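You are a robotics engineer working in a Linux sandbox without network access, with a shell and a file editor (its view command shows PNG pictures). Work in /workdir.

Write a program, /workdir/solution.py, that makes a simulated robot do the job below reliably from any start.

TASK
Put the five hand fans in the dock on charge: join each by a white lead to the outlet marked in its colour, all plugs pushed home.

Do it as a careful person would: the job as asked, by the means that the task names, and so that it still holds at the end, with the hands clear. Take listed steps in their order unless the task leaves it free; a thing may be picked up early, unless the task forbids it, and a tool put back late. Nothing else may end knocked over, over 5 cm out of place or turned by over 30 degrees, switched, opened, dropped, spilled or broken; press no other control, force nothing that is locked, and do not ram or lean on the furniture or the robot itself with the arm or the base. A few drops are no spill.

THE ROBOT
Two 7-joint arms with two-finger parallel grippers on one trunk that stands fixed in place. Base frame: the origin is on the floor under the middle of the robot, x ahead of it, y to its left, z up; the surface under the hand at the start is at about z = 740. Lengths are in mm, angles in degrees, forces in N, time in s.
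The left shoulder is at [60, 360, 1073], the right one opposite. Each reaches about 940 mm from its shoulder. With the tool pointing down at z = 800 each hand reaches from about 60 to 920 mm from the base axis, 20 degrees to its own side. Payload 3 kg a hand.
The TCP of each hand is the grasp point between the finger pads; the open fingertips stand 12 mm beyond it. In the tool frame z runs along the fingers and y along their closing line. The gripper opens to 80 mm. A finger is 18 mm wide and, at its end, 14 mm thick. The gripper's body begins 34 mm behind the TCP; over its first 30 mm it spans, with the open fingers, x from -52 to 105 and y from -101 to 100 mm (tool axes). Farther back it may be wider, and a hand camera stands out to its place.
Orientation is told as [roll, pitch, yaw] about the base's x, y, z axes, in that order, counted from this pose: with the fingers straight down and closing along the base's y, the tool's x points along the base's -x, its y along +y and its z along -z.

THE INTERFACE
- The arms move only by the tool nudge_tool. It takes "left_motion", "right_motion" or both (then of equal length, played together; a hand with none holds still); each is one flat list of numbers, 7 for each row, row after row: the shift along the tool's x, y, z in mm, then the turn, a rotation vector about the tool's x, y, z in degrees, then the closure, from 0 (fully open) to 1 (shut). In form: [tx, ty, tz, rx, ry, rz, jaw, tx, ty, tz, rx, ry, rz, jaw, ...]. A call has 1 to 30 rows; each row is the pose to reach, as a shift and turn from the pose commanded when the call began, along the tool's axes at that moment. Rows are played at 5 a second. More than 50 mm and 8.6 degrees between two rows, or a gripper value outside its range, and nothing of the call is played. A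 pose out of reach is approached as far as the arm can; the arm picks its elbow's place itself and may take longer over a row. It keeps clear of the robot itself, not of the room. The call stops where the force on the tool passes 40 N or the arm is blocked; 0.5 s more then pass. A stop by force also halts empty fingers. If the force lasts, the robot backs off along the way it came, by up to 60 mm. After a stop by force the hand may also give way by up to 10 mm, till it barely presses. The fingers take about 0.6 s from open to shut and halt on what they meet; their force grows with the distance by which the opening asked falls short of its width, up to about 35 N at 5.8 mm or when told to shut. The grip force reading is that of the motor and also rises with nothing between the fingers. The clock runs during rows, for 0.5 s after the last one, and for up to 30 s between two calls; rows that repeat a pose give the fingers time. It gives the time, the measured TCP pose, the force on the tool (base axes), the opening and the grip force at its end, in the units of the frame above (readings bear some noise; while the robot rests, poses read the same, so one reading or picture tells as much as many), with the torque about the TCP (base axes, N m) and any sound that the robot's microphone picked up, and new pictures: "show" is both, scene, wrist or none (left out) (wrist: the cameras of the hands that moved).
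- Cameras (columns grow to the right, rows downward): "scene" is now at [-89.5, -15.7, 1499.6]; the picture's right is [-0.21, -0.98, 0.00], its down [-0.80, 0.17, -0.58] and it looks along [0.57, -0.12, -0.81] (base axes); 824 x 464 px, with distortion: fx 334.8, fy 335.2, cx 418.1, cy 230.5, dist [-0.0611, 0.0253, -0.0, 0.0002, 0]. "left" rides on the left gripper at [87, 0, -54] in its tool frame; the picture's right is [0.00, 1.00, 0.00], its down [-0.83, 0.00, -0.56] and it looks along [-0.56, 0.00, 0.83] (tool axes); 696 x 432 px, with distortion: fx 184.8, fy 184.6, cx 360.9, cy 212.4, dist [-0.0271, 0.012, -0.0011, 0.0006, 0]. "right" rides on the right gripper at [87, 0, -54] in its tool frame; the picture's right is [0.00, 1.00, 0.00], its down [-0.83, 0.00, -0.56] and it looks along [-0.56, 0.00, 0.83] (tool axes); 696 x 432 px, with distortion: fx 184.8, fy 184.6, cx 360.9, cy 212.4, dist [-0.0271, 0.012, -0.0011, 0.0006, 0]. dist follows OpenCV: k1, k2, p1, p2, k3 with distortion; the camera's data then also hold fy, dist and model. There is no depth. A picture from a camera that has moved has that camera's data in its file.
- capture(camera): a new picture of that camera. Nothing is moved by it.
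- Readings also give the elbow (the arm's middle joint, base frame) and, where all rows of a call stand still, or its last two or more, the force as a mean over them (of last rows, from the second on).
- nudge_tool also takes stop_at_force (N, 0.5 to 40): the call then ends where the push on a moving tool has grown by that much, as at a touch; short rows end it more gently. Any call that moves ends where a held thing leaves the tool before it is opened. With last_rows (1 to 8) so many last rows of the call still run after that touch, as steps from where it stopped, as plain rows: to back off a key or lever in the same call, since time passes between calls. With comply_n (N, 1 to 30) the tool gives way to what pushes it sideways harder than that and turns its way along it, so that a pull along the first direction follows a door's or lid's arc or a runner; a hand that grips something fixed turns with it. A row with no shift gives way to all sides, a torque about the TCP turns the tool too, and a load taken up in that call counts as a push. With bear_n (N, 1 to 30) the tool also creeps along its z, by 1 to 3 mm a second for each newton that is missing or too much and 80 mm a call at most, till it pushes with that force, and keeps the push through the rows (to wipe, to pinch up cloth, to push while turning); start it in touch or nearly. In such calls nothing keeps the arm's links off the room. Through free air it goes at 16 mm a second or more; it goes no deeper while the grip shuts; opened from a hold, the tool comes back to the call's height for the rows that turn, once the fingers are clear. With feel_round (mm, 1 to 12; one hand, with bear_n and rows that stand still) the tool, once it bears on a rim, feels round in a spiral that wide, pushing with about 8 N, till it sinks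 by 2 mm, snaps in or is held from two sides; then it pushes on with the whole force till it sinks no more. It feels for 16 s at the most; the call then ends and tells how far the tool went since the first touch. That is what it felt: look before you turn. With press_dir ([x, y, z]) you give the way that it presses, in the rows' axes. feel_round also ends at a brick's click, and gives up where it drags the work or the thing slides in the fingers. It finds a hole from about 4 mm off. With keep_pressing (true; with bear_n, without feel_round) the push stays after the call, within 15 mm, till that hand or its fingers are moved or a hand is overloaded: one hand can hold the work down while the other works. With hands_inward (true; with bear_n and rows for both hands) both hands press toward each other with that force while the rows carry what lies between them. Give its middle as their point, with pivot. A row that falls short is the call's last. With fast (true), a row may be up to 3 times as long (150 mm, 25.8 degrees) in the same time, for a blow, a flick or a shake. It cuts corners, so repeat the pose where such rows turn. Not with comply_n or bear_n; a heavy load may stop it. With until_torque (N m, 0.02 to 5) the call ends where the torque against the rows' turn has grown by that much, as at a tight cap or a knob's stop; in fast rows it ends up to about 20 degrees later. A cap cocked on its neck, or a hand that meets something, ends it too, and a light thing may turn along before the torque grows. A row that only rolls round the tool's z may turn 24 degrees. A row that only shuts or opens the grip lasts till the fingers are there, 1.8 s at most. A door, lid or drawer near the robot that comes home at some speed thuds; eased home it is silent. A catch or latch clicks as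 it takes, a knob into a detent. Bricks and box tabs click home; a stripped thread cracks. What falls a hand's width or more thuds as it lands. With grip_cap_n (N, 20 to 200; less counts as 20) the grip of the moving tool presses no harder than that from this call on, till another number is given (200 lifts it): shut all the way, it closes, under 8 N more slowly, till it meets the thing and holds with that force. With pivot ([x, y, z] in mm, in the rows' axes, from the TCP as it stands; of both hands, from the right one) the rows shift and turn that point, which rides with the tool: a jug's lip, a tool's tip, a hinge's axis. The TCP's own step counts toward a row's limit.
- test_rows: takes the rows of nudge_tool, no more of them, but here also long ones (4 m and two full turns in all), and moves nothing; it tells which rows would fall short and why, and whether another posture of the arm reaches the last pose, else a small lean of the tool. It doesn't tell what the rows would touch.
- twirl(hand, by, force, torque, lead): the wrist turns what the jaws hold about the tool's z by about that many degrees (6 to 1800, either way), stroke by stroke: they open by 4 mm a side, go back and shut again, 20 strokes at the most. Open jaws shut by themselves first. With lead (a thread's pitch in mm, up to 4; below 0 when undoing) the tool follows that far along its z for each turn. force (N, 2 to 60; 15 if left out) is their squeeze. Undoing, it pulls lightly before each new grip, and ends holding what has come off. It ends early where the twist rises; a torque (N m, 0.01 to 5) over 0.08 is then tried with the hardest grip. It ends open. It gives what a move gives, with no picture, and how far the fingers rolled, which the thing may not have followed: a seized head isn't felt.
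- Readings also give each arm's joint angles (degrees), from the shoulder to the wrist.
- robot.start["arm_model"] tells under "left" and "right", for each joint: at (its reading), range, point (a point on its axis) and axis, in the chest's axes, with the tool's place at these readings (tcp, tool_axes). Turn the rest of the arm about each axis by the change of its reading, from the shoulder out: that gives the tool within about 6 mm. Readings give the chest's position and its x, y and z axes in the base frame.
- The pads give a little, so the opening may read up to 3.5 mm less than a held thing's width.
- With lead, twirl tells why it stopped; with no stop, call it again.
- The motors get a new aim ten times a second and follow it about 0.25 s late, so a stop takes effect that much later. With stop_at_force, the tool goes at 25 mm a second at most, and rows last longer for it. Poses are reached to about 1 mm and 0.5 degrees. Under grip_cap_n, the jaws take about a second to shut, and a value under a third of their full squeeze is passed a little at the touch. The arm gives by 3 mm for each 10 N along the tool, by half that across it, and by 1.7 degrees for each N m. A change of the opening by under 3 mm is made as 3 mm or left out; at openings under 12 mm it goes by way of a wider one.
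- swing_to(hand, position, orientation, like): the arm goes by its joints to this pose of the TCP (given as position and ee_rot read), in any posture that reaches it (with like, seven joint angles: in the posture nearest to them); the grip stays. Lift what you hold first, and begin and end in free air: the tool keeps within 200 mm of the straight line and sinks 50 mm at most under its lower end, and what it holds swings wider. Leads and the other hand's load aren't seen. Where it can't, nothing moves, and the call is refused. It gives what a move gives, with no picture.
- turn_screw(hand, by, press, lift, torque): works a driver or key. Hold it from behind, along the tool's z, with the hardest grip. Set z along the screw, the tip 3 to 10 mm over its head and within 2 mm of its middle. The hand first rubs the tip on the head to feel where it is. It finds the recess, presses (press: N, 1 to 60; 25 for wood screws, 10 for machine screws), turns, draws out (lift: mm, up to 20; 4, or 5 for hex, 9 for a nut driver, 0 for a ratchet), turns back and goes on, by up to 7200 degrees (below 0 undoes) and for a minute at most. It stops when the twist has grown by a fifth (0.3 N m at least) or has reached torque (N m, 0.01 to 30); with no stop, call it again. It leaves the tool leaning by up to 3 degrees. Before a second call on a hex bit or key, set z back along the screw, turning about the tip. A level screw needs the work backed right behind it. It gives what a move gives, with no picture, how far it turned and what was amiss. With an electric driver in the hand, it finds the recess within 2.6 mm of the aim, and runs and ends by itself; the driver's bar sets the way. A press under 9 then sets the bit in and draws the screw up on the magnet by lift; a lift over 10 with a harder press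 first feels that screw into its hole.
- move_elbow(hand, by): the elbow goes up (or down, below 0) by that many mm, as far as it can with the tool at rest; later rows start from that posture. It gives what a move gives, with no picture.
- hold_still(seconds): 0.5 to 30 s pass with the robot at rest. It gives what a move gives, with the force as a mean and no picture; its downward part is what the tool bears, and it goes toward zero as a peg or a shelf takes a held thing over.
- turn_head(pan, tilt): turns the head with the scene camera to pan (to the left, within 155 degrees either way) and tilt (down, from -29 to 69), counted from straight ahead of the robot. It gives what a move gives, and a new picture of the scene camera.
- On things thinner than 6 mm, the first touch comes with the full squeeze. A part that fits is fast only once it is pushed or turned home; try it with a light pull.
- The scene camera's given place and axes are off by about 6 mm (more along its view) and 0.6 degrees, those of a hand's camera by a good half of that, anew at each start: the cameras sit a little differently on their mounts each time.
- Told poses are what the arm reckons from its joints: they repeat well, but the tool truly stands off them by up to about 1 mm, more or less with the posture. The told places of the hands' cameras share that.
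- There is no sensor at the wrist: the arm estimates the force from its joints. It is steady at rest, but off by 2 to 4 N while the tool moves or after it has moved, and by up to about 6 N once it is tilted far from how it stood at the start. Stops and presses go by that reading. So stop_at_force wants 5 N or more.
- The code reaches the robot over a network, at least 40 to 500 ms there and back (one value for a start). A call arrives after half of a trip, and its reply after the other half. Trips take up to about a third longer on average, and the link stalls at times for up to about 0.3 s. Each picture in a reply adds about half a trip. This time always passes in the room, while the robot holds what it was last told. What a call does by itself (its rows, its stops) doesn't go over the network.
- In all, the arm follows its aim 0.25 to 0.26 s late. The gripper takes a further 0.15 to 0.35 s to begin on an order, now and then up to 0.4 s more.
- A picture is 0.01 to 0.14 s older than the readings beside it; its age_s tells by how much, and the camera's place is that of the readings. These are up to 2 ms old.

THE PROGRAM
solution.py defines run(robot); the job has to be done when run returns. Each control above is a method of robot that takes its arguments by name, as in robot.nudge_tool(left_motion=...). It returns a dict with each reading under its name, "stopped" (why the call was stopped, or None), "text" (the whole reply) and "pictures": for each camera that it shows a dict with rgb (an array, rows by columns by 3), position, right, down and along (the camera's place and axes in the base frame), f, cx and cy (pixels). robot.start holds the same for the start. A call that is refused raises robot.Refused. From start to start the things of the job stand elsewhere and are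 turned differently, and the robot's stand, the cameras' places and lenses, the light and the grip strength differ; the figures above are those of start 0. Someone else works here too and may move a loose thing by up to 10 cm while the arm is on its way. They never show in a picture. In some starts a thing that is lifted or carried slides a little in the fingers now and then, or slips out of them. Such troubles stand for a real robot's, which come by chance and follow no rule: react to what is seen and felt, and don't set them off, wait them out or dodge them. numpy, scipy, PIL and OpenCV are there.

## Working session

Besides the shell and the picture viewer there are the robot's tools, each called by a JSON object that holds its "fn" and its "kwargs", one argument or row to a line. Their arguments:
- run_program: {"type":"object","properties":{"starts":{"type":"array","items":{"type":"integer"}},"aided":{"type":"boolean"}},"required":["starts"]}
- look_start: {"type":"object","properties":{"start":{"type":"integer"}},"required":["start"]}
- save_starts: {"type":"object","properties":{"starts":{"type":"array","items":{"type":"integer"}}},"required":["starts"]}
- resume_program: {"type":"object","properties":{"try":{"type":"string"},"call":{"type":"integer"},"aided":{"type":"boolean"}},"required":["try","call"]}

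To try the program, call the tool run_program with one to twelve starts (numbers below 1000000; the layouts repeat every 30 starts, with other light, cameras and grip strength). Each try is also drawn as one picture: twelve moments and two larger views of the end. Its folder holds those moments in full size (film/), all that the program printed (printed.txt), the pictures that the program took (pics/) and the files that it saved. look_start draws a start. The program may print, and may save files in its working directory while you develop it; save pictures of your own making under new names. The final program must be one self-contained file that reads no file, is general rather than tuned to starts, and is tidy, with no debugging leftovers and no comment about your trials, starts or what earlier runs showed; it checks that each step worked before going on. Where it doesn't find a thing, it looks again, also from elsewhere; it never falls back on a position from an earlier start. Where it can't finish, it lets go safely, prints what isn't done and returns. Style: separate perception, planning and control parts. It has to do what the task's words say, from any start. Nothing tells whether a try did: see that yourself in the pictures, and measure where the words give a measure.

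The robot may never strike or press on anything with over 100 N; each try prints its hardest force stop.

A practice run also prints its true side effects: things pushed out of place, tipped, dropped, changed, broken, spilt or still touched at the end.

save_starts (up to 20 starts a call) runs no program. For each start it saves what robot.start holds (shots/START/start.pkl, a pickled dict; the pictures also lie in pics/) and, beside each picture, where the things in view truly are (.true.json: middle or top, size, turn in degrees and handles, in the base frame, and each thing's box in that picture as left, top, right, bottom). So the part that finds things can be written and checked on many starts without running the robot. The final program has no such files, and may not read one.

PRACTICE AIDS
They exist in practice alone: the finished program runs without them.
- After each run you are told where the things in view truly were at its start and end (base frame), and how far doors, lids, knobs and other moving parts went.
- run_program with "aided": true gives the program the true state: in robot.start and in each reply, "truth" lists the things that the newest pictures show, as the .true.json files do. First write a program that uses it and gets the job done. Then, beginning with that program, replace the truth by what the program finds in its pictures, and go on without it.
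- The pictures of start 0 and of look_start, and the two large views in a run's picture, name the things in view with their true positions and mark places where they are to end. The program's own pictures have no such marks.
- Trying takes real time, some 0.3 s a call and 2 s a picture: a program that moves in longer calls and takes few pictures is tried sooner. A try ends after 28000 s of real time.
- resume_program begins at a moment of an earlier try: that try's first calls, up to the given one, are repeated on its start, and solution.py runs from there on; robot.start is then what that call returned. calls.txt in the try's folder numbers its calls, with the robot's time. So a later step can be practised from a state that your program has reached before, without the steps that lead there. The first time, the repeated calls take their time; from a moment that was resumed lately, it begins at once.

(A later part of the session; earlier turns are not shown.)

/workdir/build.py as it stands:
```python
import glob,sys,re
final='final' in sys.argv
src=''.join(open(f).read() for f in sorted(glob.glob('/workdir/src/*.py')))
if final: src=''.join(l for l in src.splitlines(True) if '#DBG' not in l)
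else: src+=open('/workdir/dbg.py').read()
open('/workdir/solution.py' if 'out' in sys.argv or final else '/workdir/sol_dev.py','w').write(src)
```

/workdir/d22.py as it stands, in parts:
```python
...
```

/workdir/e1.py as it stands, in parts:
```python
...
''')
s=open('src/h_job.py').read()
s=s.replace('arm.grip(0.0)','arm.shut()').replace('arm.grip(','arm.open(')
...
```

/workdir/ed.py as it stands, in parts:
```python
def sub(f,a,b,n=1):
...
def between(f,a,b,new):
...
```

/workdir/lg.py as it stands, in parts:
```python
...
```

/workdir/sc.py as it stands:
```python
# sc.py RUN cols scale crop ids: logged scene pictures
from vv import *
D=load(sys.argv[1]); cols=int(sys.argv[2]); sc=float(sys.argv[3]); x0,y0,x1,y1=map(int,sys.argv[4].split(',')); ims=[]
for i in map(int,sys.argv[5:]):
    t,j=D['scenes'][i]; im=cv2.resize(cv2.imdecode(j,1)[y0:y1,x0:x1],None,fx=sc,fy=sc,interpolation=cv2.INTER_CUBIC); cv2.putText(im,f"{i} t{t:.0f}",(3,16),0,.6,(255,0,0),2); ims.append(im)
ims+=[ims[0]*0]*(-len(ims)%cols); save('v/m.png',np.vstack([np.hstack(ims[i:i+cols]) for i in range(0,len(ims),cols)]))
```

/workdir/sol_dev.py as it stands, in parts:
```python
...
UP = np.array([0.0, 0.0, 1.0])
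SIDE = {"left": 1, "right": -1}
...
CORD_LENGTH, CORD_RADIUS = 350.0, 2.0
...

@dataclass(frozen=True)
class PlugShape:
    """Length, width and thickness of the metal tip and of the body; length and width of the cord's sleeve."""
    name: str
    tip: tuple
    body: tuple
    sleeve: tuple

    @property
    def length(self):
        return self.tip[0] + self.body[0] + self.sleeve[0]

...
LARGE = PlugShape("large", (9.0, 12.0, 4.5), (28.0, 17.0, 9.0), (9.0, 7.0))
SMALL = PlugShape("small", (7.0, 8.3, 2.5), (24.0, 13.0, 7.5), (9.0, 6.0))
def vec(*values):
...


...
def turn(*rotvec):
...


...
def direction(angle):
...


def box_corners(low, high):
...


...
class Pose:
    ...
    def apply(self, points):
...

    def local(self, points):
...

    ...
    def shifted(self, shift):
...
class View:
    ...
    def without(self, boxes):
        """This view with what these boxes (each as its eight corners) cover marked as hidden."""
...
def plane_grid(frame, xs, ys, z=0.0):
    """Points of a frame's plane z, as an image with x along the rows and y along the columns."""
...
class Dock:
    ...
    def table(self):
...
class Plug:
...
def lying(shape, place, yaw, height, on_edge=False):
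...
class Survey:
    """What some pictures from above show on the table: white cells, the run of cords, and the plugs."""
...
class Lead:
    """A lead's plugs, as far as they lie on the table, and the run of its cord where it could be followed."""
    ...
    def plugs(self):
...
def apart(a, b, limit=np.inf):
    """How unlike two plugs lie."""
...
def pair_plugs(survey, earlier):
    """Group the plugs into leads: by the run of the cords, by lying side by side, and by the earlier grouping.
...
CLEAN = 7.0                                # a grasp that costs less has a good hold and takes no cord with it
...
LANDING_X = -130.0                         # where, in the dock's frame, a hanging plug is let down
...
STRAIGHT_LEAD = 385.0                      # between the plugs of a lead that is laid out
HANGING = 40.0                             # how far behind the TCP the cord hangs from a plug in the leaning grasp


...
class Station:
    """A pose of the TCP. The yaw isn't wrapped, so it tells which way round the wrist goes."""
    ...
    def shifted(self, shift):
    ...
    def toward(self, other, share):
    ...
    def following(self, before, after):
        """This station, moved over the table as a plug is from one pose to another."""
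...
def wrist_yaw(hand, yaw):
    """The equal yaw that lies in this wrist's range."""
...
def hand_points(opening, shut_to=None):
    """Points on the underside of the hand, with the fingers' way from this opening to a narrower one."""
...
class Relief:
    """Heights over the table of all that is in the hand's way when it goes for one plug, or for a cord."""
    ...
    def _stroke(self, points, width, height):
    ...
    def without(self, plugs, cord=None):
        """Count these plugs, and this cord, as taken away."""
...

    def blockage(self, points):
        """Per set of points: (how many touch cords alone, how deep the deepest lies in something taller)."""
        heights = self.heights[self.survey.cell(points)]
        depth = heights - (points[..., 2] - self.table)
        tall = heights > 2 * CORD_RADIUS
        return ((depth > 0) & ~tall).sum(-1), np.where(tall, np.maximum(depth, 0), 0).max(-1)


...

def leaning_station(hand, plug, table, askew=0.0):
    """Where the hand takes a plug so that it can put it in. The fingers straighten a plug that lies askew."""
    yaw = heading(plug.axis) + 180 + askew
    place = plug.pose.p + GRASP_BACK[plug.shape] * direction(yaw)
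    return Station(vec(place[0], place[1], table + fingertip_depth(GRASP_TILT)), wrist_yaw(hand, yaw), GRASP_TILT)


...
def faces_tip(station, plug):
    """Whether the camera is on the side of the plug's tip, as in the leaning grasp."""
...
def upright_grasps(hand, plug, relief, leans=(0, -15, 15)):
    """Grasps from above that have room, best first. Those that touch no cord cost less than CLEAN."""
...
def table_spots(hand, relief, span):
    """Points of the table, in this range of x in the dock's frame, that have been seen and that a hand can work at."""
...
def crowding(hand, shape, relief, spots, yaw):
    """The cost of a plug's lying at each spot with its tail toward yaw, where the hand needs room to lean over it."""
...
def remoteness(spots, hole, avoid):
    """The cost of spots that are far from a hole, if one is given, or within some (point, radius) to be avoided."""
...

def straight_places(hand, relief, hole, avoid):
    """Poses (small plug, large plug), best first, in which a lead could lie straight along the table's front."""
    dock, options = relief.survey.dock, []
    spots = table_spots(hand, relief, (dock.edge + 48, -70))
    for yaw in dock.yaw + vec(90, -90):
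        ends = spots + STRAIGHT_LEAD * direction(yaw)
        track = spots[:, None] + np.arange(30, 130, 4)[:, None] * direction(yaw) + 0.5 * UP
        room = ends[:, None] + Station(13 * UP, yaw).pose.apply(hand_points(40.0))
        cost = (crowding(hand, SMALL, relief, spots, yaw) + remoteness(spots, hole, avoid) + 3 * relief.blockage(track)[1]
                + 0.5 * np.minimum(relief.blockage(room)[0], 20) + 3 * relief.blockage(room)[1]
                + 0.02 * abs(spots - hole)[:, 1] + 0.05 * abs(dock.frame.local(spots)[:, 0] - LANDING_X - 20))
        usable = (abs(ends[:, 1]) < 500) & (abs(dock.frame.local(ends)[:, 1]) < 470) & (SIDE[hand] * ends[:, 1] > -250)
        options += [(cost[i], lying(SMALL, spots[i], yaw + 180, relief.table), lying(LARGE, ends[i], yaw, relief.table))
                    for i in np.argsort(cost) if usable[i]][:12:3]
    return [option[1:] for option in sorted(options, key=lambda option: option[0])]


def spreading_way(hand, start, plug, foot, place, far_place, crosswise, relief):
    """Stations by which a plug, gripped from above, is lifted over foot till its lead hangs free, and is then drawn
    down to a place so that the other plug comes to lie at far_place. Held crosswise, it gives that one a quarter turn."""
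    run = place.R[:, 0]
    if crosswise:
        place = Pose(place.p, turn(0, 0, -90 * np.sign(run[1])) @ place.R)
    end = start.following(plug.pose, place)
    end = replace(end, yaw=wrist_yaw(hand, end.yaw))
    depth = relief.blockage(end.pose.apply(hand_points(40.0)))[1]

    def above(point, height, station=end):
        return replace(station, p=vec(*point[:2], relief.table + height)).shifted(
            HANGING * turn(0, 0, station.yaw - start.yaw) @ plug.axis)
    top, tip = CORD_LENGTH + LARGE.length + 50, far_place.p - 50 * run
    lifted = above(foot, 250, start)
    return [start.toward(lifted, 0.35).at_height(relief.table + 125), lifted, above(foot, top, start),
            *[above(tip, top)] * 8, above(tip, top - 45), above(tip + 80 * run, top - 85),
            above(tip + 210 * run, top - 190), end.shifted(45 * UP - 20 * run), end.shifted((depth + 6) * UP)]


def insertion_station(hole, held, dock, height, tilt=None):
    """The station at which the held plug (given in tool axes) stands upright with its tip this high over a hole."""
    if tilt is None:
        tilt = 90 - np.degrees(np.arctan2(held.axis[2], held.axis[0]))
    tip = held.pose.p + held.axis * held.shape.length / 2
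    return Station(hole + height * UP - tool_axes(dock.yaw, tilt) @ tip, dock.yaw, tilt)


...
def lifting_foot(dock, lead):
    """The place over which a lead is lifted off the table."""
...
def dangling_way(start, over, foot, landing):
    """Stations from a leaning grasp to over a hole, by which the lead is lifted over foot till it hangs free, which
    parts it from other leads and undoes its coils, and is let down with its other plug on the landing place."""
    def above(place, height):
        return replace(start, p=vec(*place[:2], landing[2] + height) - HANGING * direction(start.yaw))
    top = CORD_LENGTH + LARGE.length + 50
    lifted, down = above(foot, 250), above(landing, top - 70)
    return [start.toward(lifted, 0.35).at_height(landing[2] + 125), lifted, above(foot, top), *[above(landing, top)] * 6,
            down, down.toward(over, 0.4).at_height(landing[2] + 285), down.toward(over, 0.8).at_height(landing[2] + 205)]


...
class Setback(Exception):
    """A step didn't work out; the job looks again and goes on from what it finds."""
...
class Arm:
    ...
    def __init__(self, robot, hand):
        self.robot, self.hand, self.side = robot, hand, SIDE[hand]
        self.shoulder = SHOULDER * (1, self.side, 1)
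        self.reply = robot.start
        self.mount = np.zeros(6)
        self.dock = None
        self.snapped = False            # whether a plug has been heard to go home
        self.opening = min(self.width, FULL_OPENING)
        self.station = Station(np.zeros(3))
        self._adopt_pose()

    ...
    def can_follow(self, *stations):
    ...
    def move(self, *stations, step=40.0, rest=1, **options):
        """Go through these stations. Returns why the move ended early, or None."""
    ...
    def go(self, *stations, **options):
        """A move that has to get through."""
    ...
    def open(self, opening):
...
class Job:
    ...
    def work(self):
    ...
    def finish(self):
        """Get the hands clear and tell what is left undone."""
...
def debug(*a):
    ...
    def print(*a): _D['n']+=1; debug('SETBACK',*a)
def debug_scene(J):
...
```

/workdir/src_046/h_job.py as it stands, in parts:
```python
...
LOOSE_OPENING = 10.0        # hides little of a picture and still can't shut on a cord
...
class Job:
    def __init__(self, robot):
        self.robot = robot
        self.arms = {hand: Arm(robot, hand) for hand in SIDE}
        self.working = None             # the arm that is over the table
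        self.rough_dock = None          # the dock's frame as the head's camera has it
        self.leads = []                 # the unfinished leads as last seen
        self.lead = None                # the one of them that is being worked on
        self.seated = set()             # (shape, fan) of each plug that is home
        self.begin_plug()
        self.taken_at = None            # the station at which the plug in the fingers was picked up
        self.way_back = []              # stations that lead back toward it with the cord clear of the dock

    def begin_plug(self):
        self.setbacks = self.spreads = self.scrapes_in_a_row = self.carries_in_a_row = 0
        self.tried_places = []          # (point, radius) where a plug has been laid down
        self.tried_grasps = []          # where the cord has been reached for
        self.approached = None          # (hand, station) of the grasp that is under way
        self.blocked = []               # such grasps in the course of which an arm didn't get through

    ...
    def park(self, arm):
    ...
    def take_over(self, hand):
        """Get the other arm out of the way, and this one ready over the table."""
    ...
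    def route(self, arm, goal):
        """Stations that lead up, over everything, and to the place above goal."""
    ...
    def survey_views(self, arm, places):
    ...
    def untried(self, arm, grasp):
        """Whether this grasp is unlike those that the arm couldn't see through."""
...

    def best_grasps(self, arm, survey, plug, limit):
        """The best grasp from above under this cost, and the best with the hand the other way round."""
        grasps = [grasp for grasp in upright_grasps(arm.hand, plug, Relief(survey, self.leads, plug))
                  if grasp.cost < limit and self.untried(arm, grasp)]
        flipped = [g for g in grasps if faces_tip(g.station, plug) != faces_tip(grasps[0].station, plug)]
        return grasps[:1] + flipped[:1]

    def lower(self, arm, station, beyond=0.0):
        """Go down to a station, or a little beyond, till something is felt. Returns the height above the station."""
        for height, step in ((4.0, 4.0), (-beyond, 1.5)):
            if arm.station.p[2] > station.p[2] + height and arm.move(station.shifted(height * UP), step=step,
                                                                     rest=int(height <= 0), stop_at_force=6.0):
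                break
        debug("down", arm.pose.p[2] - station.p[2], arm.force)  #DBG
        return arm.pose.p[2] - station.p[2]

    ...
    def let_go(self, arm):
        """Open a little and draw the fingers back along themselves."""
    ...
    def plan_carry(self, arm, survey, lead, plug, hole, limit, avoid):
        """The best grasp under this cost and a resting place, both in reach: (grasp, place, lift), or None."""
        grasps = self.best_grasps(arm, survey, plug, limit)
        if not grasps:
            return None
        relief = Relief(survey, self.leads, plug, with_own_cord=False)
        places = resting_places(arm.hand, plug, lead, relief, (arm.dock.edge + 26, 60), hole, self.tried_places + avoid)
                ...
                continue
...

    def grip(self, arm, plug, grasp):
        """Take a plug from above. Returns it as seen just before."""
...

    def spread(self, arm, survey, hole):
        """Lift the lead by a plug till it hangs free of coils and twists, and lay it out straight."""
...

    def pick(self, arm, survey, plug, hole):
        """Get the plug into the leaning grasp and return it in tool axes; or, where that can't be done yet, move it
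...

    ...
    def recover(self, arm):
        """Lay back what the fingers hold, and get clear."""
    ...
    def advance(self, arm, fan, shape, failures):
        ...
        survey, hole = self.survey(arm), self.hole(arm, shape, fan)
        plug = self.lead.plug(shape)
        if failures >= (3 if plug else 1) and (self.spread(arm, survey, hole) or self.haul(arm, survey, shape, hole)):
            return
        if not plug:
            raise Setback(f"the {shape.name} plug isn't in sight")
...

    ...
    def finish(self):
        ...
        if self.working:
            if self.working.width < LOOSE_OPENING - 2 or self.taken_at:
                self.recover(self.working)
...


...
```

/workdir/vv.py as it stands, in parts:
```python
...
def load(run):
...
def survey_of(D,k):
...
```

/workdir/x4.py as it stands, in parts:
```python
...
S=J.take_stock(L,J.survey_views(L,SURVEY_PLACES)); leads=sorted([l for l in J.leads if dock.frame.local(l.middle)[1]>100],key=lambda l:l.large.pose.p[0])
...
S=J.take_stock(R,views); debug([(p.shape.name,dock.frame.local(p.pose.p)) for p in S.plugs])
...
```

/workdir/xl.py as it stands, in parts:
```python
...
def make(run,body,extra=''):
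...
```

View /workdir/v/m.png

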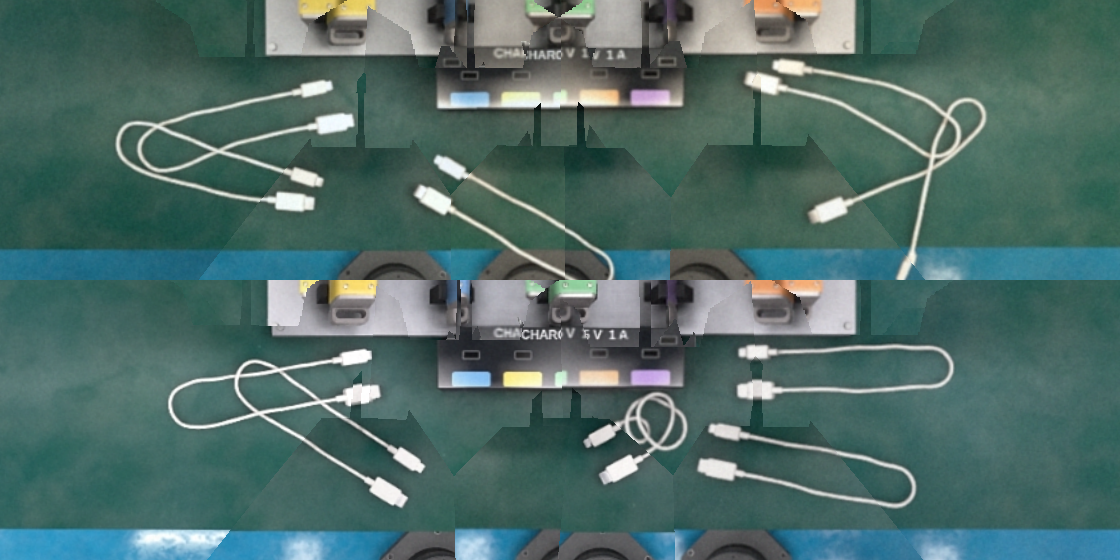

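```bash
cd /workdir && cat ed.py && cat > p1.py <<'EOF'
from ed import *
# ---- planning
sub('f_plan','''HANGING = 40.0                             # how far behind the TCP the cord hangs from a plug in the leaning grasp
''','''HANGING = 40.0                             # how far behind the TCP the cord hangs from a plug in the fingers
HANGING_HEIGHT = 446.0                     # at which a plug is held for its lead to hang clear of the table
DEEP_OVERLAP = 1200.0                      # the area, in mm², from which two leads' cords may be wound round each other
''')
between('f_plan','def straight_places(','def insertion_station(','''def straight_places(hand, relief, hole, avoid):
    """Poses (small plug, large plug), best first, in which a lead could lie straight on the table."""
    dock, options = relief.survey.dock, []
    spots = table_spots(hand, relief, (dock.edge + 48, -40))
    for yaw in dock.yaw + vec(90, -90, 75, -75, 60, -60):
        ends = spots + STRAIGHT_LEAD * direction(yaw)
        strip = plane_grid(Pose(0.5 * UP, turn(0, 0, yaw)), np.arange(30, STRAIGHT_LEAD + 70, 5), (-14, 0, 14))
        crossed, bumped = relief.blockage(spots[:, None] + strip.reshape(-1, 3))
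        cords, depth = relief.blockage(ends[:, None] + Station(13 * UP, yaw).pose.apply(hand_points(40.0)))
        cost = (crowding(hand, SMALL, relief, spots, yaw) + remoteness(spots, hole, avoid) + 3 * (bumped + depth)
                + 0.5 * np.minimum(cords, 20) + 0.4 * crossed + 0.02 * abs(spots - hole)[:, 1]
                + 0.05 * abs(dock.frame.local(spots)[:, 0] - LANDING_X - 20) + 0.1 * (90 - abs(yaw)))
        usable = (abs(ends[:, 1]) < 500) & (abs(dock.frame.local(ends)[:, 1]) < 470) & (SIDE[hand] * ends[:, 1] > -250)
        options += [(cost[i], lying(SMALL, spots[i], yaw + 180, relief.table), lying(LARGE, ends[i], yaw, relief.table))
                    for i in np.argsort(cost) if usable[i]][:12:3]
    return [option[1:] for option in sorted(options, key=lambda option: option[0])[:10]]


def spreading_way(hand, start, plug, stages, place, far_place, crosswise, relief):
    """Stations by which a plug, gripped from above, is lifted by stages (point, height) till its lead hangs free, and
    is then drawn down to a place so that the other plug comes to lie at far_place.

    Held crosswise, it gives that one a quarter turn."""
    run = place.R[:, 0]
    if crosswise:
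        place = Pose(place.p, turn(0, 0, -90 * np.sign(run[1])) @ place.R)
    end = start.following(plug.pose, place)
    end = replace(end, yaw=wrist_yaw(hand, end.yaw))
    depth = relief.blockage(end.pose.apply(hand_points(40.0)))[1]

    def above(point, height, station=end):
        trailing = min(height / 250, 1) * HANGING * turn(0, 0, station.yaw - start.yaw) @ plug.axis
        return replace(station, p=vec(*point[:2], relief.table + height) + trailing * (1, 1, 0))
    top, tip = HANGING_HEIGHT, far_place.p - 50 * run
    return [*[above(*stage, start) for stage in stages], *[above(tip, top)] * 8, above(tip, top - 45),
            above(tip + 80 * run, top - 85), above(tip + 210 * run, top - 190), end.shifted(45 * UP - 20 * run),
            end.shifted((depth + 6) * UP)]


def outline(lead):
    """The convex patch of table that a lead takes up. A cord that wasn't followed is taken to lie in a U."""
    points = lead.cord if lead.cord is not None else np.vstack(
        [plug.pose.apply(box_corners((-205, -20, 0), (-25, 20, 0))) for plug in lead.plugs])
    return cv2.convexHull(points[:, :2].astype(np.float32))


def entangled_with(lead, leads):
    """The loose lead, if any, that lies so deep in this one that it might hang on it when it is lifted."""
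    coiled = [one for one in leads if one.socket is None
              and (len(one.plugs) < 2 or apart(*one.plugs) < 0.7 * STRAIGHT_LEAD)]
    overlaps = {other: cv2.intersectConvexConvex(outline(lead), outline(other))[0]
                for other in coiled if other is not lead and lead in coiled}
    debug("  overlaps", [round(a) for a in overlaps.values()]) if any(overlaps.values()) else 0  #DBG
    return max((other for other in overlaps if overlaps[other] > DEEP_OVERLAP), key=overlaps.get, default=None)


def parting_stages(dock, side, outer_plug, inner_plug):
    """Stages (point, height) by which two entangled leads are drawn apart: for the hand on their side, which first
    makes room for the other, and for that other hand."""
    def front(y):
        return vec(dock.frame.apply((-100, 0, 0))[0], side * y, dock.table)
    inner_y = side * inner_plug.pose.p[1]
    return ([(outer_plug.pose.p, 70), (front(inner_y + 290), 130), (front(max(inner_y + 290, 500)), HANGING_HEIGHT)],
            [(inner_plug.pose.p, 70), (front(min(inner_y, 100)), HANGING_HEIGHT), (front(-400), HANGING_HEIGHT)])


''')
sub('f_plan','''    top = CORD_LENGTH + LARGE.length + 50
    lifted, down''','''    top = HANGING_HEIGHT
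    lifted, down''')
sub('f_plan','''    def blockage(self, points):''','''    def with_lead(self, small, large):
        """Count a lead as lying straight between these poses of its plugs."""
        self._stroke([small.p, large.p], 14, 2 * CORD_RADIUS)
        for pose in (small, large):
            self._stroke(pose.apply([(-20, 0, 0), (20, 0, 0)]), 36, LARGE.body[2])
        return self

    def blockage(self, points):''')
sub('f_plan','''def leaning_station(hand, plug, table, askew=0.0):''','''@dataclass
class Layout:
    """How a lead is taken by one plug and laid out straight, and the poses of its plugs after that."""
    plug: Plug
    grasp: Grasp
    way: list
    small: Pose
    large: Pose


def leaning_station(hand, plug, table, askew=0.0):''')
# ---- per-arm memory
sub('g_ctl','''        self.snapped = False            # whether a plug has been heard to go home
''','''        self.snapped = False            # whether a plug has been heard to go home
        self.taken_at = None            # the station at which the plug in the fingers was picked up
        self.way_back = []              # stations that lead back toward it with the cord clear of the dock
''')
sub('h_job','''        self.taken_at = None            # the station at which the plug in the fingers was picked up
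        self.way_back = []              # stations that lead back toward it with the cord clear of the dock
''','')
s=open('src/h_job.py').read()
s=s.replace('self.working.width < LOOSE_OPENING - 2 or self.taken_at','self.working.width < LOOSE_OPENING - 2 or self.working.taken_at').replace('self.taken_at','arm.taken_at').replace('self.way_back','arm.way_back')
open('src/h_job.py','w').write(s)
sub('h_job','self.setbacks = self.spreads = self.scrapes_in_a_row','self.setbacks = self.spreads = self.partings = self.scrapes_in_a_row')
between('h_job','    def best_grasps(','    def lower(','''    def best_grasps(self, arm, plug, relief, limit, leans=(0, -15, 15)):
        """The best grasp from above under this cost, the best with the hand the other way round, and the best of
        those that lean otherwise."""
        kinds = {}
        for grasp in upright_grasps(arm.hand, plug, relief, leans):
            if grasp.cost < limit and self.untried(arm, grasp):
                kinds.setdefault(faces_tip(grasp.station, plug), {}).setdefault(grasp.station.tilt, grasp)
        return [grasp for rank in itertools.zip_longest(*[kind.values() for kind in kinds.values()])
                for grasp in rank if grasp]

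''')
sub('h_job','''        grasps = self.best_grasps(arm, survey, plug, limit)
        if not grasps:''','''        grasps = self.best_grasps(arm, plug, Relief(survey, self.leads, plug), limit)[:2]
        if not grasps:''')
between('h_job','    def spread(','    def pick(','''    def plan_layout(self, arm, plug, relief, stages, places, bare, turned=False):
        """A way, all in reach, to lift a lead by this plug and to lay it out on one of these places; or None.

        relief is the table as it is, and bare the table without the lead."""
        for grasp in self.best_grasps(arm, plug, relief, CLEAN, (0, -15, 15, -32, 32)):
            approach = self.route(arm, grasp.station) + [grasp.station]
            for small, large in places if arm.can_follow(*approach, grasp.station.shifted(70 * UP)) else []:
                ends = (small, large) if plug.shape is SMALL else (large, small)
                way = spreading_way(arm.hand, grasp.station, plug, stages, *ends, plug.on_edge != turned, bare)
                if arm.can_follow(*approach, *way):
                    debug("layout", arm.hand, plug.shape.name, grasp.cost, grasp.station.angles, way[-1].angles, arm.dock.frame.local([small.p, large.p]).round().tolist())  #DBG
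                    return Layout(plug, grasp, way, small, large)
        return None

    def lay_out(self, arm, lead, layout, stations):
        arm.go(*stations, step=16, rest=0)
        lead.small, lead.large, lead.cord = Plug(SMALL, layout.small, 0.5), Plug(LARGE, layout.large, 0.5), None
        self.carries_in_a_row = 0
        self.let_go(arm)

    def spread(self, arm, survey, hole):
        """Lift the lead by a plug till it hangs free of coils and twists, and lay it out straight."""
        lead = self.lead
        if lead.socket is not None or self.spreads >= 4:
            return False
        bare, foot = Relief(survey, self.leads).without(lead.plugs, lead.cord), lifting_foot(arm.dock, lead)
        places = straight_places(arm.hand, bare, hole, self.tried_places)
        for plug in lead.plugs[::-1 if self.spreads % 3 < 2 else 1]:
            stages = [(0.65 * plug.pose.p + 0.35 * foot, 125), (foot, 250), (foot, HANGING_HEIGHT)]
            layout = self.plan_layout(arm, plug, Relief(survey, self.leads, plug), stages, places, bare,
                                      turned=self.spreads == 1 and lead.plugs[0].on_edge)
            if layout:
                self.spreads += 1
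                self.grip(arm, plug, layout.grasp)
                self.tried_places.append((layout.small.p, 30.0))
                self.lay_out(arm, lead, layout, layout.way)
                return True
        return False

    def part(self, survey, hole):
        """If another lead may be wound round this one, take one in each hand, draw them apart and lay them out."""
        other = entangled_with(self.lead, self.leads)
        if not other or self.partings >= 2:
            return False
        hands = sorted(SIDE, key=lambda hand: -SIDE[hand] * survey.dock.frame.local(other.middle)[1])
        outer, inner = self.take_over(hands[0]), self.arms[hands[1]]
        near, far = sorted((self.lead, other), key=lambda lead: min(np.linalg.norm(plug.pose.p - inner.shoulder)
                                                                    for plug in lead.plugs))
        bare = Relief(survey, self.leads).without(near.plugs, near.cord).without(far.plugs, far.cord)
        places = straight_places(outer.hand, bare, hole, [])
        for plug in sorted(far.plugs, key=lambda plug: not near.plug(plug.shape)):
            stages = parting_stages(outer.dock, outer.side, plug, near.plugs[0])[0]
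            layout = self.plan_layout(outer, plug, Relief(survey, self.leads, plug), stages, places, bare)
            if layout:
                self.partings += 1
                self.grip(outer, plug, layout.grasp)
                outer.go(*layout.way[:2], step=16, rest=0)
                try:
                    self.draw_off(inner, near, outer, layout, bare.with_lead(layout.small, layout.large), hole)
                except Setback:
                    self.recover(inner)
                    raise
                finally:
                    self.park(inner)
                self.lay_out(outer, far, layout, layout.way[3:])
                return True
        return False

    def draw_off(self, arm, lead, holder, held, bare, hole):
        """Take a lead, draw it off the one that the other arm holds, and lay it out."""
        row = arm.side * arm.dock.frame.local(lead.plugs[0].pose.p)[1]
        views = self.survey_views(arm, [(x, row + y, 200) for x, y in ((-120, 130), (-55, 70), (-140, 50))])
        survey, places = Survey(views, arm.dock, bare.survey.boxes), straight_places(holder.hand, bare, hole, [])
        for plug in sorted(survey.plugs, key=lambda plug: plug.shape is not held.plug.shape):
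            if apart(plug, lead.plug(plug.shape)) > (70 if plug.shape is held.plug.shape else 15):
                continue
            stages = parting_stages(arm.dock, holder.side, held.plug, plug)[1]
            layout = self.plan_layout(arm, plug, Relief(survey, [], plug), stages, places, bare)
            if layout:
                self.grip(arm, plug, layout.grasp)
                arm.go(layout.way[0], step=16, rest=0)
                holder.go(held.way[2], step=16, rest=0)
                arm.go(layout.way[1], step=16, rest=0)
                debug_scene(self)  #DBG
                self.tease_apart(arm, *layout.way[1:3])
                debug_scene(self)  #DBG
                return self.lay_out(arm, lead, layout, layout.way[3:])
        raise Setback("the second of two entangled leads can't be got at")

    def tease_apart(self, arm, start, goal):
        """Pull gently toward goal, giving slack and trying again where the cords catch."""
        for _ in range(4):
            if not arm.move(goal, step=5, stop_at_force=9.0):
                return
            debug("caught", arm.pose.p, arm.force)  #DBG
            arm.go(arm.station.toward(start, 0.4), step=30, rest=5)
        raise Setback("two leads don't come apart")

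''')
sub('h_job','''        plug = self.lead.plug(shape)
        if failures >=''','''        plug = self.lead.plug(shape)
        if self.part(survey, hole):
            return
        if failures >=''')
EOF
python3 p1.py && python3 build.py && cat > d26.py <<'EOF'
from vv import *
out=pickle.load(open('layouts.pkl','rb'))
for s in (0,12,15,21,5,10,24):
    r=out[s][0]; D=load(r); S=survey_of(D,0); S.dock.edge=-168; L=pair_plugs(S,[]); print(s)
    for l in L: entangled_with(l,L)
    if s==15:
        R=Relief(S,L)
        for l in L:
            if S.dock.frame.local(l.middle)[1]>-130: R.without(l.plugs,l.cord)
        for k in range(2):
            t=time.time(); P=straight_places('left',R,S.dock.sockets[1],[]); print(time.time()-t,[S.dock.frame.local([a.p,b.p])[:,:2].round().tolist() for a,b in P[:5]]); R.with_lead(*P[0])
EOF
python3 d26.py
```

```text
def sub(f,a,b,n=1):
    f='/workdir/src/'+f+'.py'; s=open(f).read(); assert s.count(a)>=1,(f,a[:60]); open(f,'w').write(s.replace(a,b) if n==0 else s.replace(a,b,n))
def between(f,a,b,new):
    f='/workdir/src/'+f+'.py'; s=open(f).read(); i=s.index(a); j=s.index(b,i) if b else len(s); open(f,'w').write(s[:i]+new+s[j:])
0
[0]   overlaps [0, 0, 2303, 0]
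[0]   overlaps [0, 0, 0, 296]
[0]   overlaps [2303, 0, 0, 0]
[0]   overlaps [0, 0, 296, 0]
12
[0]   overlaps [0, 2426, 0, 0]
[0]   overlaps [2426, 0, 0, 0]
15
[0]   overlaps [0, 804, 0, 0]
[0]   overlaps [0, 0, 2706, 0]
[0]   overlaps [804, 0, 0, 0]
[0]   overlaps [0, 2706, 0, 0]
0.3648722171783447 [[[-110.0, 330.0], [-110.0, -55.0]], [[-120.0, 330.0], [-120.0, -55.0]], [[-120.0, 345.0], [-120.0, -40.0]], [[-100.0, 345.0], [-100.0, -40.0]], [[-120.0, 210.0], [-20.0, -162.0]]]
0.37964510917663574 [[[-60.0, 225.0], [-60.0, -160.0]], [[-70.0, 210.0], [-70.0, -175.0]], [[-110.0, 450.0], [-110.0, 65.0]], [[-90.0, 450.0], [-90.0, 65.0]], [[-100.0, -270.0], [-100.0, 115.0]]]
21
[0]   overlaps [0, 0, 0, 8850]
[0]   overlaps [0, 8850, 0, 0]
5
10
[0]   overlaps [0, 292, 0, 0]
[0]   overlaps [292, 0, 0, 328]
[0]   overlaps [0, 0, 328, 0]
24
```

```bash
cd /workdir && python3 - <<'EOF'
from ed import *
sub('f_plan','3 * (bumped + depth)','6 * bumped + 3 * depth')
EOF
cat > go.py <<'EOF'
# go.py RUN seated(S2,L2) [stop_after_n_seated] : solution that carries on the job from a resumed state
import xl,sys
n=int(sys.argv[3]) if len(sys.argv)>3 else 99
xl.make(sys.argv[1],f'''
J.seated={{({{'S':SMALL,'L':LARGE}}[s[0]],int(s[1])) for s in '{sys.argv[2]}'.split(',') if len(s)==2}}
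J.leads=[Lead(socket=dock.sockets[f]) for sh,f in J.seated if sh is SMALL and (LARGE,f) not in J.seated]
seat=J.seat
def limited(f,s):
    ok=seat(f,s)
    if len(J.seated)>={n}: raise Setback('enough')
    return ok
J.seat=limited
try: J.work()
except Setback as e: debug(e)
J.finish()
''')
EOF
python3 go.py 047_start26 S2,L2
```

```text
(no output)
```

{"fn": "resume_program", "kwargs": {
  "try": "047_start26",
  "call": 233,
  "aided": true
}}

```text
start 26: the program ran to its end; ended at 2071 s after 1013 calls; force stops 0; side effects: none; picture: runs/051_start26/film.png
truly, at the start (base frame, mm): white lead middle [380.0, 321.0, 745.0]; large plug middle [377.0, 209.0, 744.0], turned -178.0 degrees; small plug middle [415.0, 217.0, 744.0], turned -174.0 degrees; white lead middle [351.0, 312.0, 743.0]; large plug middle [290.0, 220.0, 744.0], turned 160.0 degrees; small plug middle [325.0, 203.0, 744.0], turned 157.0 degrees; white lead middle [261.0, -14.0, 742.0]; large plug middle [294.0, 92.0, 744.0], turned -27.0 degrees; small plug middle [328.0, 75.0, 744.0], turned -27.0 degrees; white lead middle [429.0, -277.0, 742.0]; large plug middle [385.0, -178.0, 744.0], turned 20.0 degrees; small plug middle [420.0, -165.0, 744.0], turned 20.0 degrees; white lead middle [336.0, -281.0, 742.0]; large plug middle [299.0, -176.0, 744.0], turned 10.0 degrees; small plug middle [336.0, -169.0, 744.0], turned 10.0 degrees; orange hand fan middle [547.0, -180.0, 769.0], turned -90.0 degrees
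truly, at the end (base frame, mm): white lead middle [330.0, -38.0, 754.0]; large plug middle [380.0, 105.0, 756.0], turned 76.0 degrees; small plug middle [377.0, -151.0, 753.0], turned 142.0 degrees; white lead middle [425.0, 125.0, 800.0]; large plug middle [420.0, 131.0, 791.0], turned -90.0 degrees; small plug middle [535.0, 150.0, 796.0], turned 91.0 degrees; white lead middle [487.0, 76.0, 797.0]; large plug middle [420.0, 40.0, 788.0], turned -90.0 degrees; small plug middle [538.0, 40.0, 794.0], turned 90.0 degrees; white lead middle [520.0, 141.0, 811.0]; large plug middle [420.0, 85.0, 788.0], turned 90.0 degrees; small plug middle [537.0, 259.0, 794.0], turned 91.0 degrees; white lead middle [489.0, -107.0, 799.0]; large plug middle [420.0, -50.0, 788.0], turned 90.0 degrees; small plug middle [538.0, -70.0, 794.0], turned 89.0 degrees; yellow hand fan middle [547.0, 260.0, 769.0], turned -90.0 degrees
seated 8 setbacks 8
```

```bash
cd /workdir && python3 lg.py 051_start26 440 3000 170 | grep -v "push\|aim\|tether\|down\|held\|close\|hole\|lean \|scene\|after\|lane" | head -70
```

```text
456 survey 0 v0 8 plugs; 
456 FAN 1 -168.0
485 survey 1 v10 8 plugs; 
485 leads [-84,-208 -121,-214 d15c] *[-95,163 -129,179 d2c] [0,-203 -36,-217 d15c] [-5,176 -43,168 d15c]
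485 overlaps [0, 0, 2757]
496 layout left small 0.0 [95.7 0 0 ] [-90 0 0.] [[-90.0, 270.0, -30.0], [-90.0, -115.0, -30.0]]
508 grip 11.9
522 layout right small 3.7 [84.4 -15 0 ] [90 -15 0.] [[-50.0, -225.0, -30.0], [-50.0, 160.0, -29.0]]
540 grip 12.2
564 caught [315.5 -165.8 1186.3] [-0.7 7.6 -0.7]
572 caught [315.2 -170.4 1186.2] [0.1 6.2 -1.3]
581 caught [316 -194.5 1186.8] [-0.6 6.6 -2.2]
591 caught [316.3 -239.3 1186.1] [-0.9 8.9 -1.3]
608 ! right hand out of reach, approached as far as the arm can: row 6 (row 6: the arm would meet the other arm; short by 20.0 mm and 0.0 degrees)
608 withdraw failed [334.6 233.9 1002.3] [46.4, 34.6, 27.0, 80.6, -18.3, 84.0, -8.1]
612 SETBACK two leads don't come apart.
648 survey 2 v20 7 plugs; s[421 218 744.] h92 r0 p-0 s0.47 tilt90
648 leads [0,-203 -36,-217 d8c] [-84,-208 -121,-214 d12c] *[-89,198 - d60] [1,177 -90,398 d98c]
648 overlaps [0, 0, 1545]
661 layout left large 1.95 [-95.6 -15 0 ] [90 -15 0.] [[-110.0, 285.0, -30.0], [-110.0, -100.0, -30.0]]
674 grip 16.2
697 ! right hand out of reach, approached as far as the arm can: row 2 (row 2: the arm would meet the other arm; short by 14.0 mm and 0.0 degrees)
697 withdraw failed [338.6 129.9 973.5] [-8.1, 49.0, 73.2, 105.7, -16.6, 74.8, 71.5]
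698 ! right hand out of reach, approached as far as the arm can: row 1 (row 1: the arm would meet the other arm; short by 16.0 mm and 6.0 degrees)
698 withdraw failed [338.6 130 974.3] [-8.1, 48.7, 73.3, 105.8, -16.7, 74.7, 71.6]
699 ! right hand out of reach, approached as far as the arm can: row 1 (row 1: the arm would meet the other arm; short by 35.0 mm and 0.0 degrees)
699 withdraw failed [338.6 130 974.3] [-8.1, 48.7, 73.3, 105.8, -16.7, 74.7, 71.6]
700 ! right hand out of reach, approached as far as the arm can: row 1 (row 1: the arm would meet the other arm; short by 35.0 mm and 7.0 degrees)
700 withdraw failed [338.6 130 974.3] [-8.1, 48.7, 73.3, 105.8, -16.7, 74.7, 71.6]
707 SETBACK the second of two entangled leads can't be got at.
738 survey 3 v29 8 plugs; l[322 402 747.] h-171 r10 p-11 s0.71 tilt79 / s[378 313 747.] h178 r70 p-1 s0.59 tilt90
738 leads [-84,-208 -121,-215 d15c] [0,-203 -36,-217 d18c] *[-108,283 -97,407 d114] [-41,272 - d60] [- -97,362 d60]
738 overlaps [0, 0, 845, 3384]
738 leaning True 0.0 -0.14 0.51
758 grip 12.2
758 transfer 0 4 [-130 143 -34.]
814 survey 4 v38 7 plugs; l[332 161 752.] h163 r6 p-29 s0.73 tilt60 / s[333 201 744.] h72 r0 p0 s0.54 tilt90
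814 leads [-84,-208 -121,-214 d13c] [0,-203 -36,-217 d13c] *[- -87,120 d21] [- -123,236 d60]
814 leaning False 6.05 -29.1 -1.88
814 carry large 1.2 [332.4 160.9 760.5] [-16.8 -15 0 ] [287.5 190.1 744.6] -15.0
835 grip 15.7
847 caged 44 l[279 194 745.] h168 r0 p-0 s0.71 e[0.2 -0.3 4.4] tilt72
850 caged 45 l[274 196 745.] h174 r0 p-0 s0.71 e[-0.3 -0.3 3.8] tilt71
855 SETBACK the hand met something above the table.
872 survey 5 v46 7 plugs; l[270 195 748.] h173 r3 p-16 s0.76 tilt72 / s[331 192 747.] h63 r90 p-0 s0.72 tilt90
872 leads [-84,-208 -121,-214 d14c] [0,-203 -36,-216 d13c] [-88,151 -137,256 d115] *[- -149,155 d38]
872 leaning False 3.34 -16.47 -1.02
872 scrape large [271.5 207.7 768.8] [83.2 30 0 ] [-1.7 -13.9 -0 ]
914 survey 6 v52 7 plugs; l[272 184 748.] h173 r2 p-18 s0.77 tilt71 / s[331 192 747.] h63 r90 p0 s0.69 tilt90
914 leads [0,-203 -36,-216 d12c] [-84,-208 -121,-214 d14c] [-88,151 -137,256 d91] *[- -147,144 d36]
914 leaning False 1.69 -17.89 -1.04
914 scrape large [273.1 196.5 769.5] [83.1 30 0 ] [-1.7 -13.9 -0 ]
956 survey 7 v58 7 plugs; l[270 172 748.] h174 r1 p-16 s0.74 tilt74 / s[331 191 747.] h63 r90 p0 s0.73 tilt90
956 leads [0,-203 -36,-216 d14c] [-84,-208 -121,-214 d14c] [-88,151 -137,256 d89] *[- -149,131 d27]
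956 leaning False 0.75 -15.67 -0.64
956 scrape large [270.9 183.7 768.1] [83.8 30 0 ] [-1.5 -13.9 -0 ]
997 survey 8 v64 7 plugs; l[269 158 747.] h-179 r2 p-14 s0.80 tilt76 / s[331 191 747.] h63 r90 p-0 s0.78 tilt90
997 leads [0,-203 -36,-217 d12c] [-84,-208 -121,-214 d17c] [-88,151 -137,256 d87] *[- -150,117 d59]
997 leaning False 2.46 -14.42 -0.93
997 carry large 0.0 [268.7 157.7 754 ] [0.6 0 0 ] [277.5 100.1 744.6] -0.0
1020 grip 16.2
1032 caged 70 l[272 99 745.] h-165 r0 p-0 s0.72 e[-1 0.2 3.4] tilt79
1037 grip 16.5
1037 transfer 0 6 [-130 57 -34.]
1066 FAN 3 -168.0
1083 survey 9 v73 5 plugs; 
1083 leads *[-83,-209 -121,-216 d19c] [0,-203 -35,-218 d30c] [- -125,244 d60]
1083 leaning True 0.01 -0.02 0.48
1100 grip 12.2
1100 transfer 0 4 [-130 -142.9 -34 ]
```

```bash
cd /workdir && python3 - <<'EOF'
import pickle,cv2,numpy as np
D=pickle.load(open('runs/051_start26/dbg.pkl','rb')); print([(i,round(t)) for i,(t,_) in enumerate(D['scenes'])])
EOF
python3 sc.py 051_start26 1 1.6 60,20,760,400 0; cp v/m.png v/m1.png; python3 d22.py 051_start26,2,300 ; python3 -c "
import cv2,numpy as np
a=cv2.imread('v/m1.png');b=cv2.imread('v/m.png');b=cv2.copyMakeBorder(b,0,a.shape[0]-b.shape[0],0,0,0);cv2.imwrite('v/m.png',np.hstack([a,b]))";  python3 lg.py 051_start26 1100 3000 170 | grep -v "push\|aim\|tether\|down\|held\|close\|hole\|lean \|scene\|after\|lane\|leaning\|grip" | head -70
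```

```text
[(0, 553), (1, 766), (2, 771), (3, 773), (4, 775), (5, 1109), (6, 1113), (7, 1115), (8, 1118), (9, 1708), (10, 1714), (11, 1716), (12, 1719)]
1100 transfer 0 4 [-130 -142.9 -34 ]
1158 survey 10 v81 4 plugs; l[332 -146 749.] h-172 r90 p0 s0.72 tilt90
1158 leads [0,-204 -35,-218 d20c] *[- -87,-185 d30] [- -125,244 d60]
1158 carry large 0.0 [332.2 -145.7 755.4] [7.6 0 0 ] [277.8 9.6 744.2] -15.0
1189 caged 87 l[284 7 745.] h150 r0 p-0 s0.87 e[0.4 -0.7 1.3] tilt84
1208 survey 11 v88 4 plugs; 
1208 leads [0,-204 -35,-218 d19c] *[- -136,-32 d16] [- -125,244 d60]
1208 carry large 0.0 [283.5 7 752.9] [-32.4 0 0 ] [277.8 -20.4 744.2] -15.0
1242 caged 94 l[277 -22 744.] h161 r0 p0 s0.73 e[-0.4 -0.9 -0.2] tilt90
1245 transfer 0 6 [-130 -127 -34.]
1268 FAN 0 -168.0
1284 survey 12 v97 3 plugs; 
1284 leads [0,-203 -36,-217 d14c] *[- -125,246 d60]
1284 SETBACK the small plug isn't in sight.
1307 survey 13 v102 3 plugs; 
1307 leads [0,-203 -36,-217 d11c] *[- -125,246 d60]
1307 layout left large 1.2 [-46 -15 0.] [90 -15 0.] [[-100.0, 240.0, -30.0], [-100.0, -145.0, -30.0]]
1341 ! left hand out of reach, approached as far as the arm can: row 4 (row 4: joint 3, 7 at its end (1 is at the shoulder); short by 8.0 mm and 0.0 degrees)
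1341 stopped out of reach [-1 1.4 -0.6]
1341 SETBACK the left arm didn't get through.
1376 survey 14 v108 4 plugs; s[411 239 744.] h-52 r0 p0 s0.40 tilt90
1376 leads [0,-203 -36,-217 d16c] *[- -127,249 d60]
1376 layout left large 1.2 [132.8 15 0 ] [-90 15 0.] [[-70.0, 225.0, -30.0], [-70.0, -160.0, -30.0]]
1443 survey 15 v115 4 plugs; s[383 204 747.] h-176 r75 p0 s0.72 tilt90 / s[347 -114 744.] h-65 r0 p0 s0.49 FALSE
1443 leads [0,-204 -36,-217 d17c] *[-36,163 - d60]
1443 carry small 2.7 [372.6 203 756.5] [3.6 15 0 ] [307.5 205.1 743.9] -0.0
1467 no regrasp True
1470 ! left hand out of reach, approached as far as the arm can: row 3 (row 3: the arm would meet the robot's body; short by 7.0 mm and 0.0 degrees)
1471 ! left hand out of reach, approached as far as the arm can: row 1 (row 1: the arm would meet the robot's body; short by 36.0 mm and 0.0 degrees)
1471 withdraw failed [293.8 203.2 778.4] [-78.1, -37.7, 113.9, 174.0, -46.5, -33.0, 88.4]
1472 ! left hand out of reach, approached as far as the arm can: row 1 (row 1: the arm would meet the robot's body; short by 36.0 mm and 3.0 degrees)
1472 withdraw failed [293.8 203.3 778.4] [-78.1, -37.7, 113.9, 174.0, -46.5, -33.1, 88.4]
1473 ! left hand out of reach, approached as far as the arm can: row 1 (row 1: the arm would meet the robot's body; short by 35.0 mm and 0.0 degrees)
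1473 withdraw failed [294.3 202.5 779.7] [-77.8, -37.0, 113.3, 174.0, -46.9, -32.4, 88.4]
1474 ! left hand out of reach, approached as far as the arm can: row 1 (row 1: the arm would meet the robot's body; short by 37.0 mm and 2.0 degrees)
1474 withdraw failed [294.5 202.6 779.6] [-77.9, -37.0, 113.3, 174.0, -46.9, -32.4, 88.3]
1475 ! left hand out of reach, approached as far as the arm can: row 1 (row 1: the arm would meet the robot's body; short by 36.0 mm and 1.0 degrees)
1475 withdraw failed [294.5 202.6 779.6] [-77.9, -37.0, 113.3, 174.0, -46.9, -32.4, 88.3]
1475 ! left hand out of reach, approached as far as the arm can: row 1 (row 1: the arm would meet the robot's body; short by 37.0 mm and 3.0 degrees)
1475 withdraw failed [294.5 202.6 779.6] [-77.9, -37.0, 113.3, 174.0, -46.9, -32.4, 88.3]
1493 survey 16 v122 4 plugs; s[340 207 747.] h173 r90 p0 s0.75 tilt88 / s[347 -112 744.] h-61 r0 p0 s0.49 FALSE
1493 leads [0,-204 -36,-217 d16c] *[-79,166 - d60]
1493 carry small 0.0 [339.6 206.8 754.6] [-6.6 0 0 ] [277.5 175.1 743.9] 15.0
1523 caged 129 None
1547 survey 17 v130 4 plugs; s[340 219 747.] h159 r90 p0 s0.76 tilt90 / s[346 -113 744.] h-58 r0 p0 s0.47 FALSE
1547 leads [0,-203 -36,-217 d16c] *[-79,178 - d60]
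1547 layout left small 0.0 [-20.5 0 0 ] [-165 0 0.] [[-120.0, 195.0, -30.0], [-20.0, -177.0, -30.0]]
1619 survey 18 v137 2 plugs; 
1619 leads *[0,-203 -36,-217 d19c]
1619 layout left large 0.0 [-70.3 0 0 ] [90 0 0.] [[-120.0, 270.0, -30.0], [-120.0, -115.0, -30.0]]
1636 SETBACK the fingers met something above the table.
1656 survey 19 v144 3 plugs; s[378 100 744.] h102 r0 p0 s0.40 FALSE
1656 leads *[0,-203 -35,-217 d23c]
1656 carry small 2.85 [417.1 -159.2 753.3] [-69.3 0 0 ] [277.4 25.1 743.9] -105.0
1695 caged 151 s[276 19 744.] h91 r0 p-0 s0.90 e[-0.4 -1.1 0.1] tilt90
1699 transfer 1 4 [-130 220.1 -34 ]
1764 survey 20 v154 3 plugs; s[377 -152 752.] h26 r28 p25 s0.51 tilt56 / s[379 97 744.] h102 r0 p0 s0.45 FALSE
1764 leads *[- -93,191 d19]
1764 scrape large [326.6 243.6 761.3] [88.9 30 0 ] [-0.3 -14 -0 ]
1805 survey 21 v160 3 plugs; s[377 -151 752.] h29 r25 p25 s0.45 tilt56 / s[378 101 744.] h-78 r0 p-0 s0.41 FALSE
1805 leads *[- -92,191 d17]
1805 scrape large [326.7 219.4 761.3] [-89.9 30 0 ] [-0 14 -0.]
1849 survey 22 v166 3 plugs; s[377 -151 752.] h27 r27 p25 s0.50 tilt56 / s[379 96 744.] h102 r0 p0 s0.41 FALSE
1849 leads *[- -92,192 d17]
1849 scrape large [326.6 220.2 761.3] [-89.9 30 0 ] [-0 14 -0.]
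1893 survey 23 v172 3 plugs; s[378 -151 752.] h24 r28 p24 s0.46 tilt56 / s[379 97 744.] h102 r0 p0 s0.43 FALSE
1893 leads *[- -92,192 d17]
1893 cord [[-65.0, 193.0, -29.0], [-35.0, 191.0, -29.0], [-7.0, 181.0, -27.0], [20.0, 168.0, -23.0], [47.0, 157.0, -20.0]] 0.78
1893 haul 10.0 0.51 [359.7 233.3 752.1] 0.46 [336.5 295.1 744.6] -0.0
1954 survey 24 v178 3 plugs; s[378 -151 753.] h24 r28 p24 s0.47 tilt56 / s[378 102 744.] h-81 r0 p0 s0.40 FALSE
```

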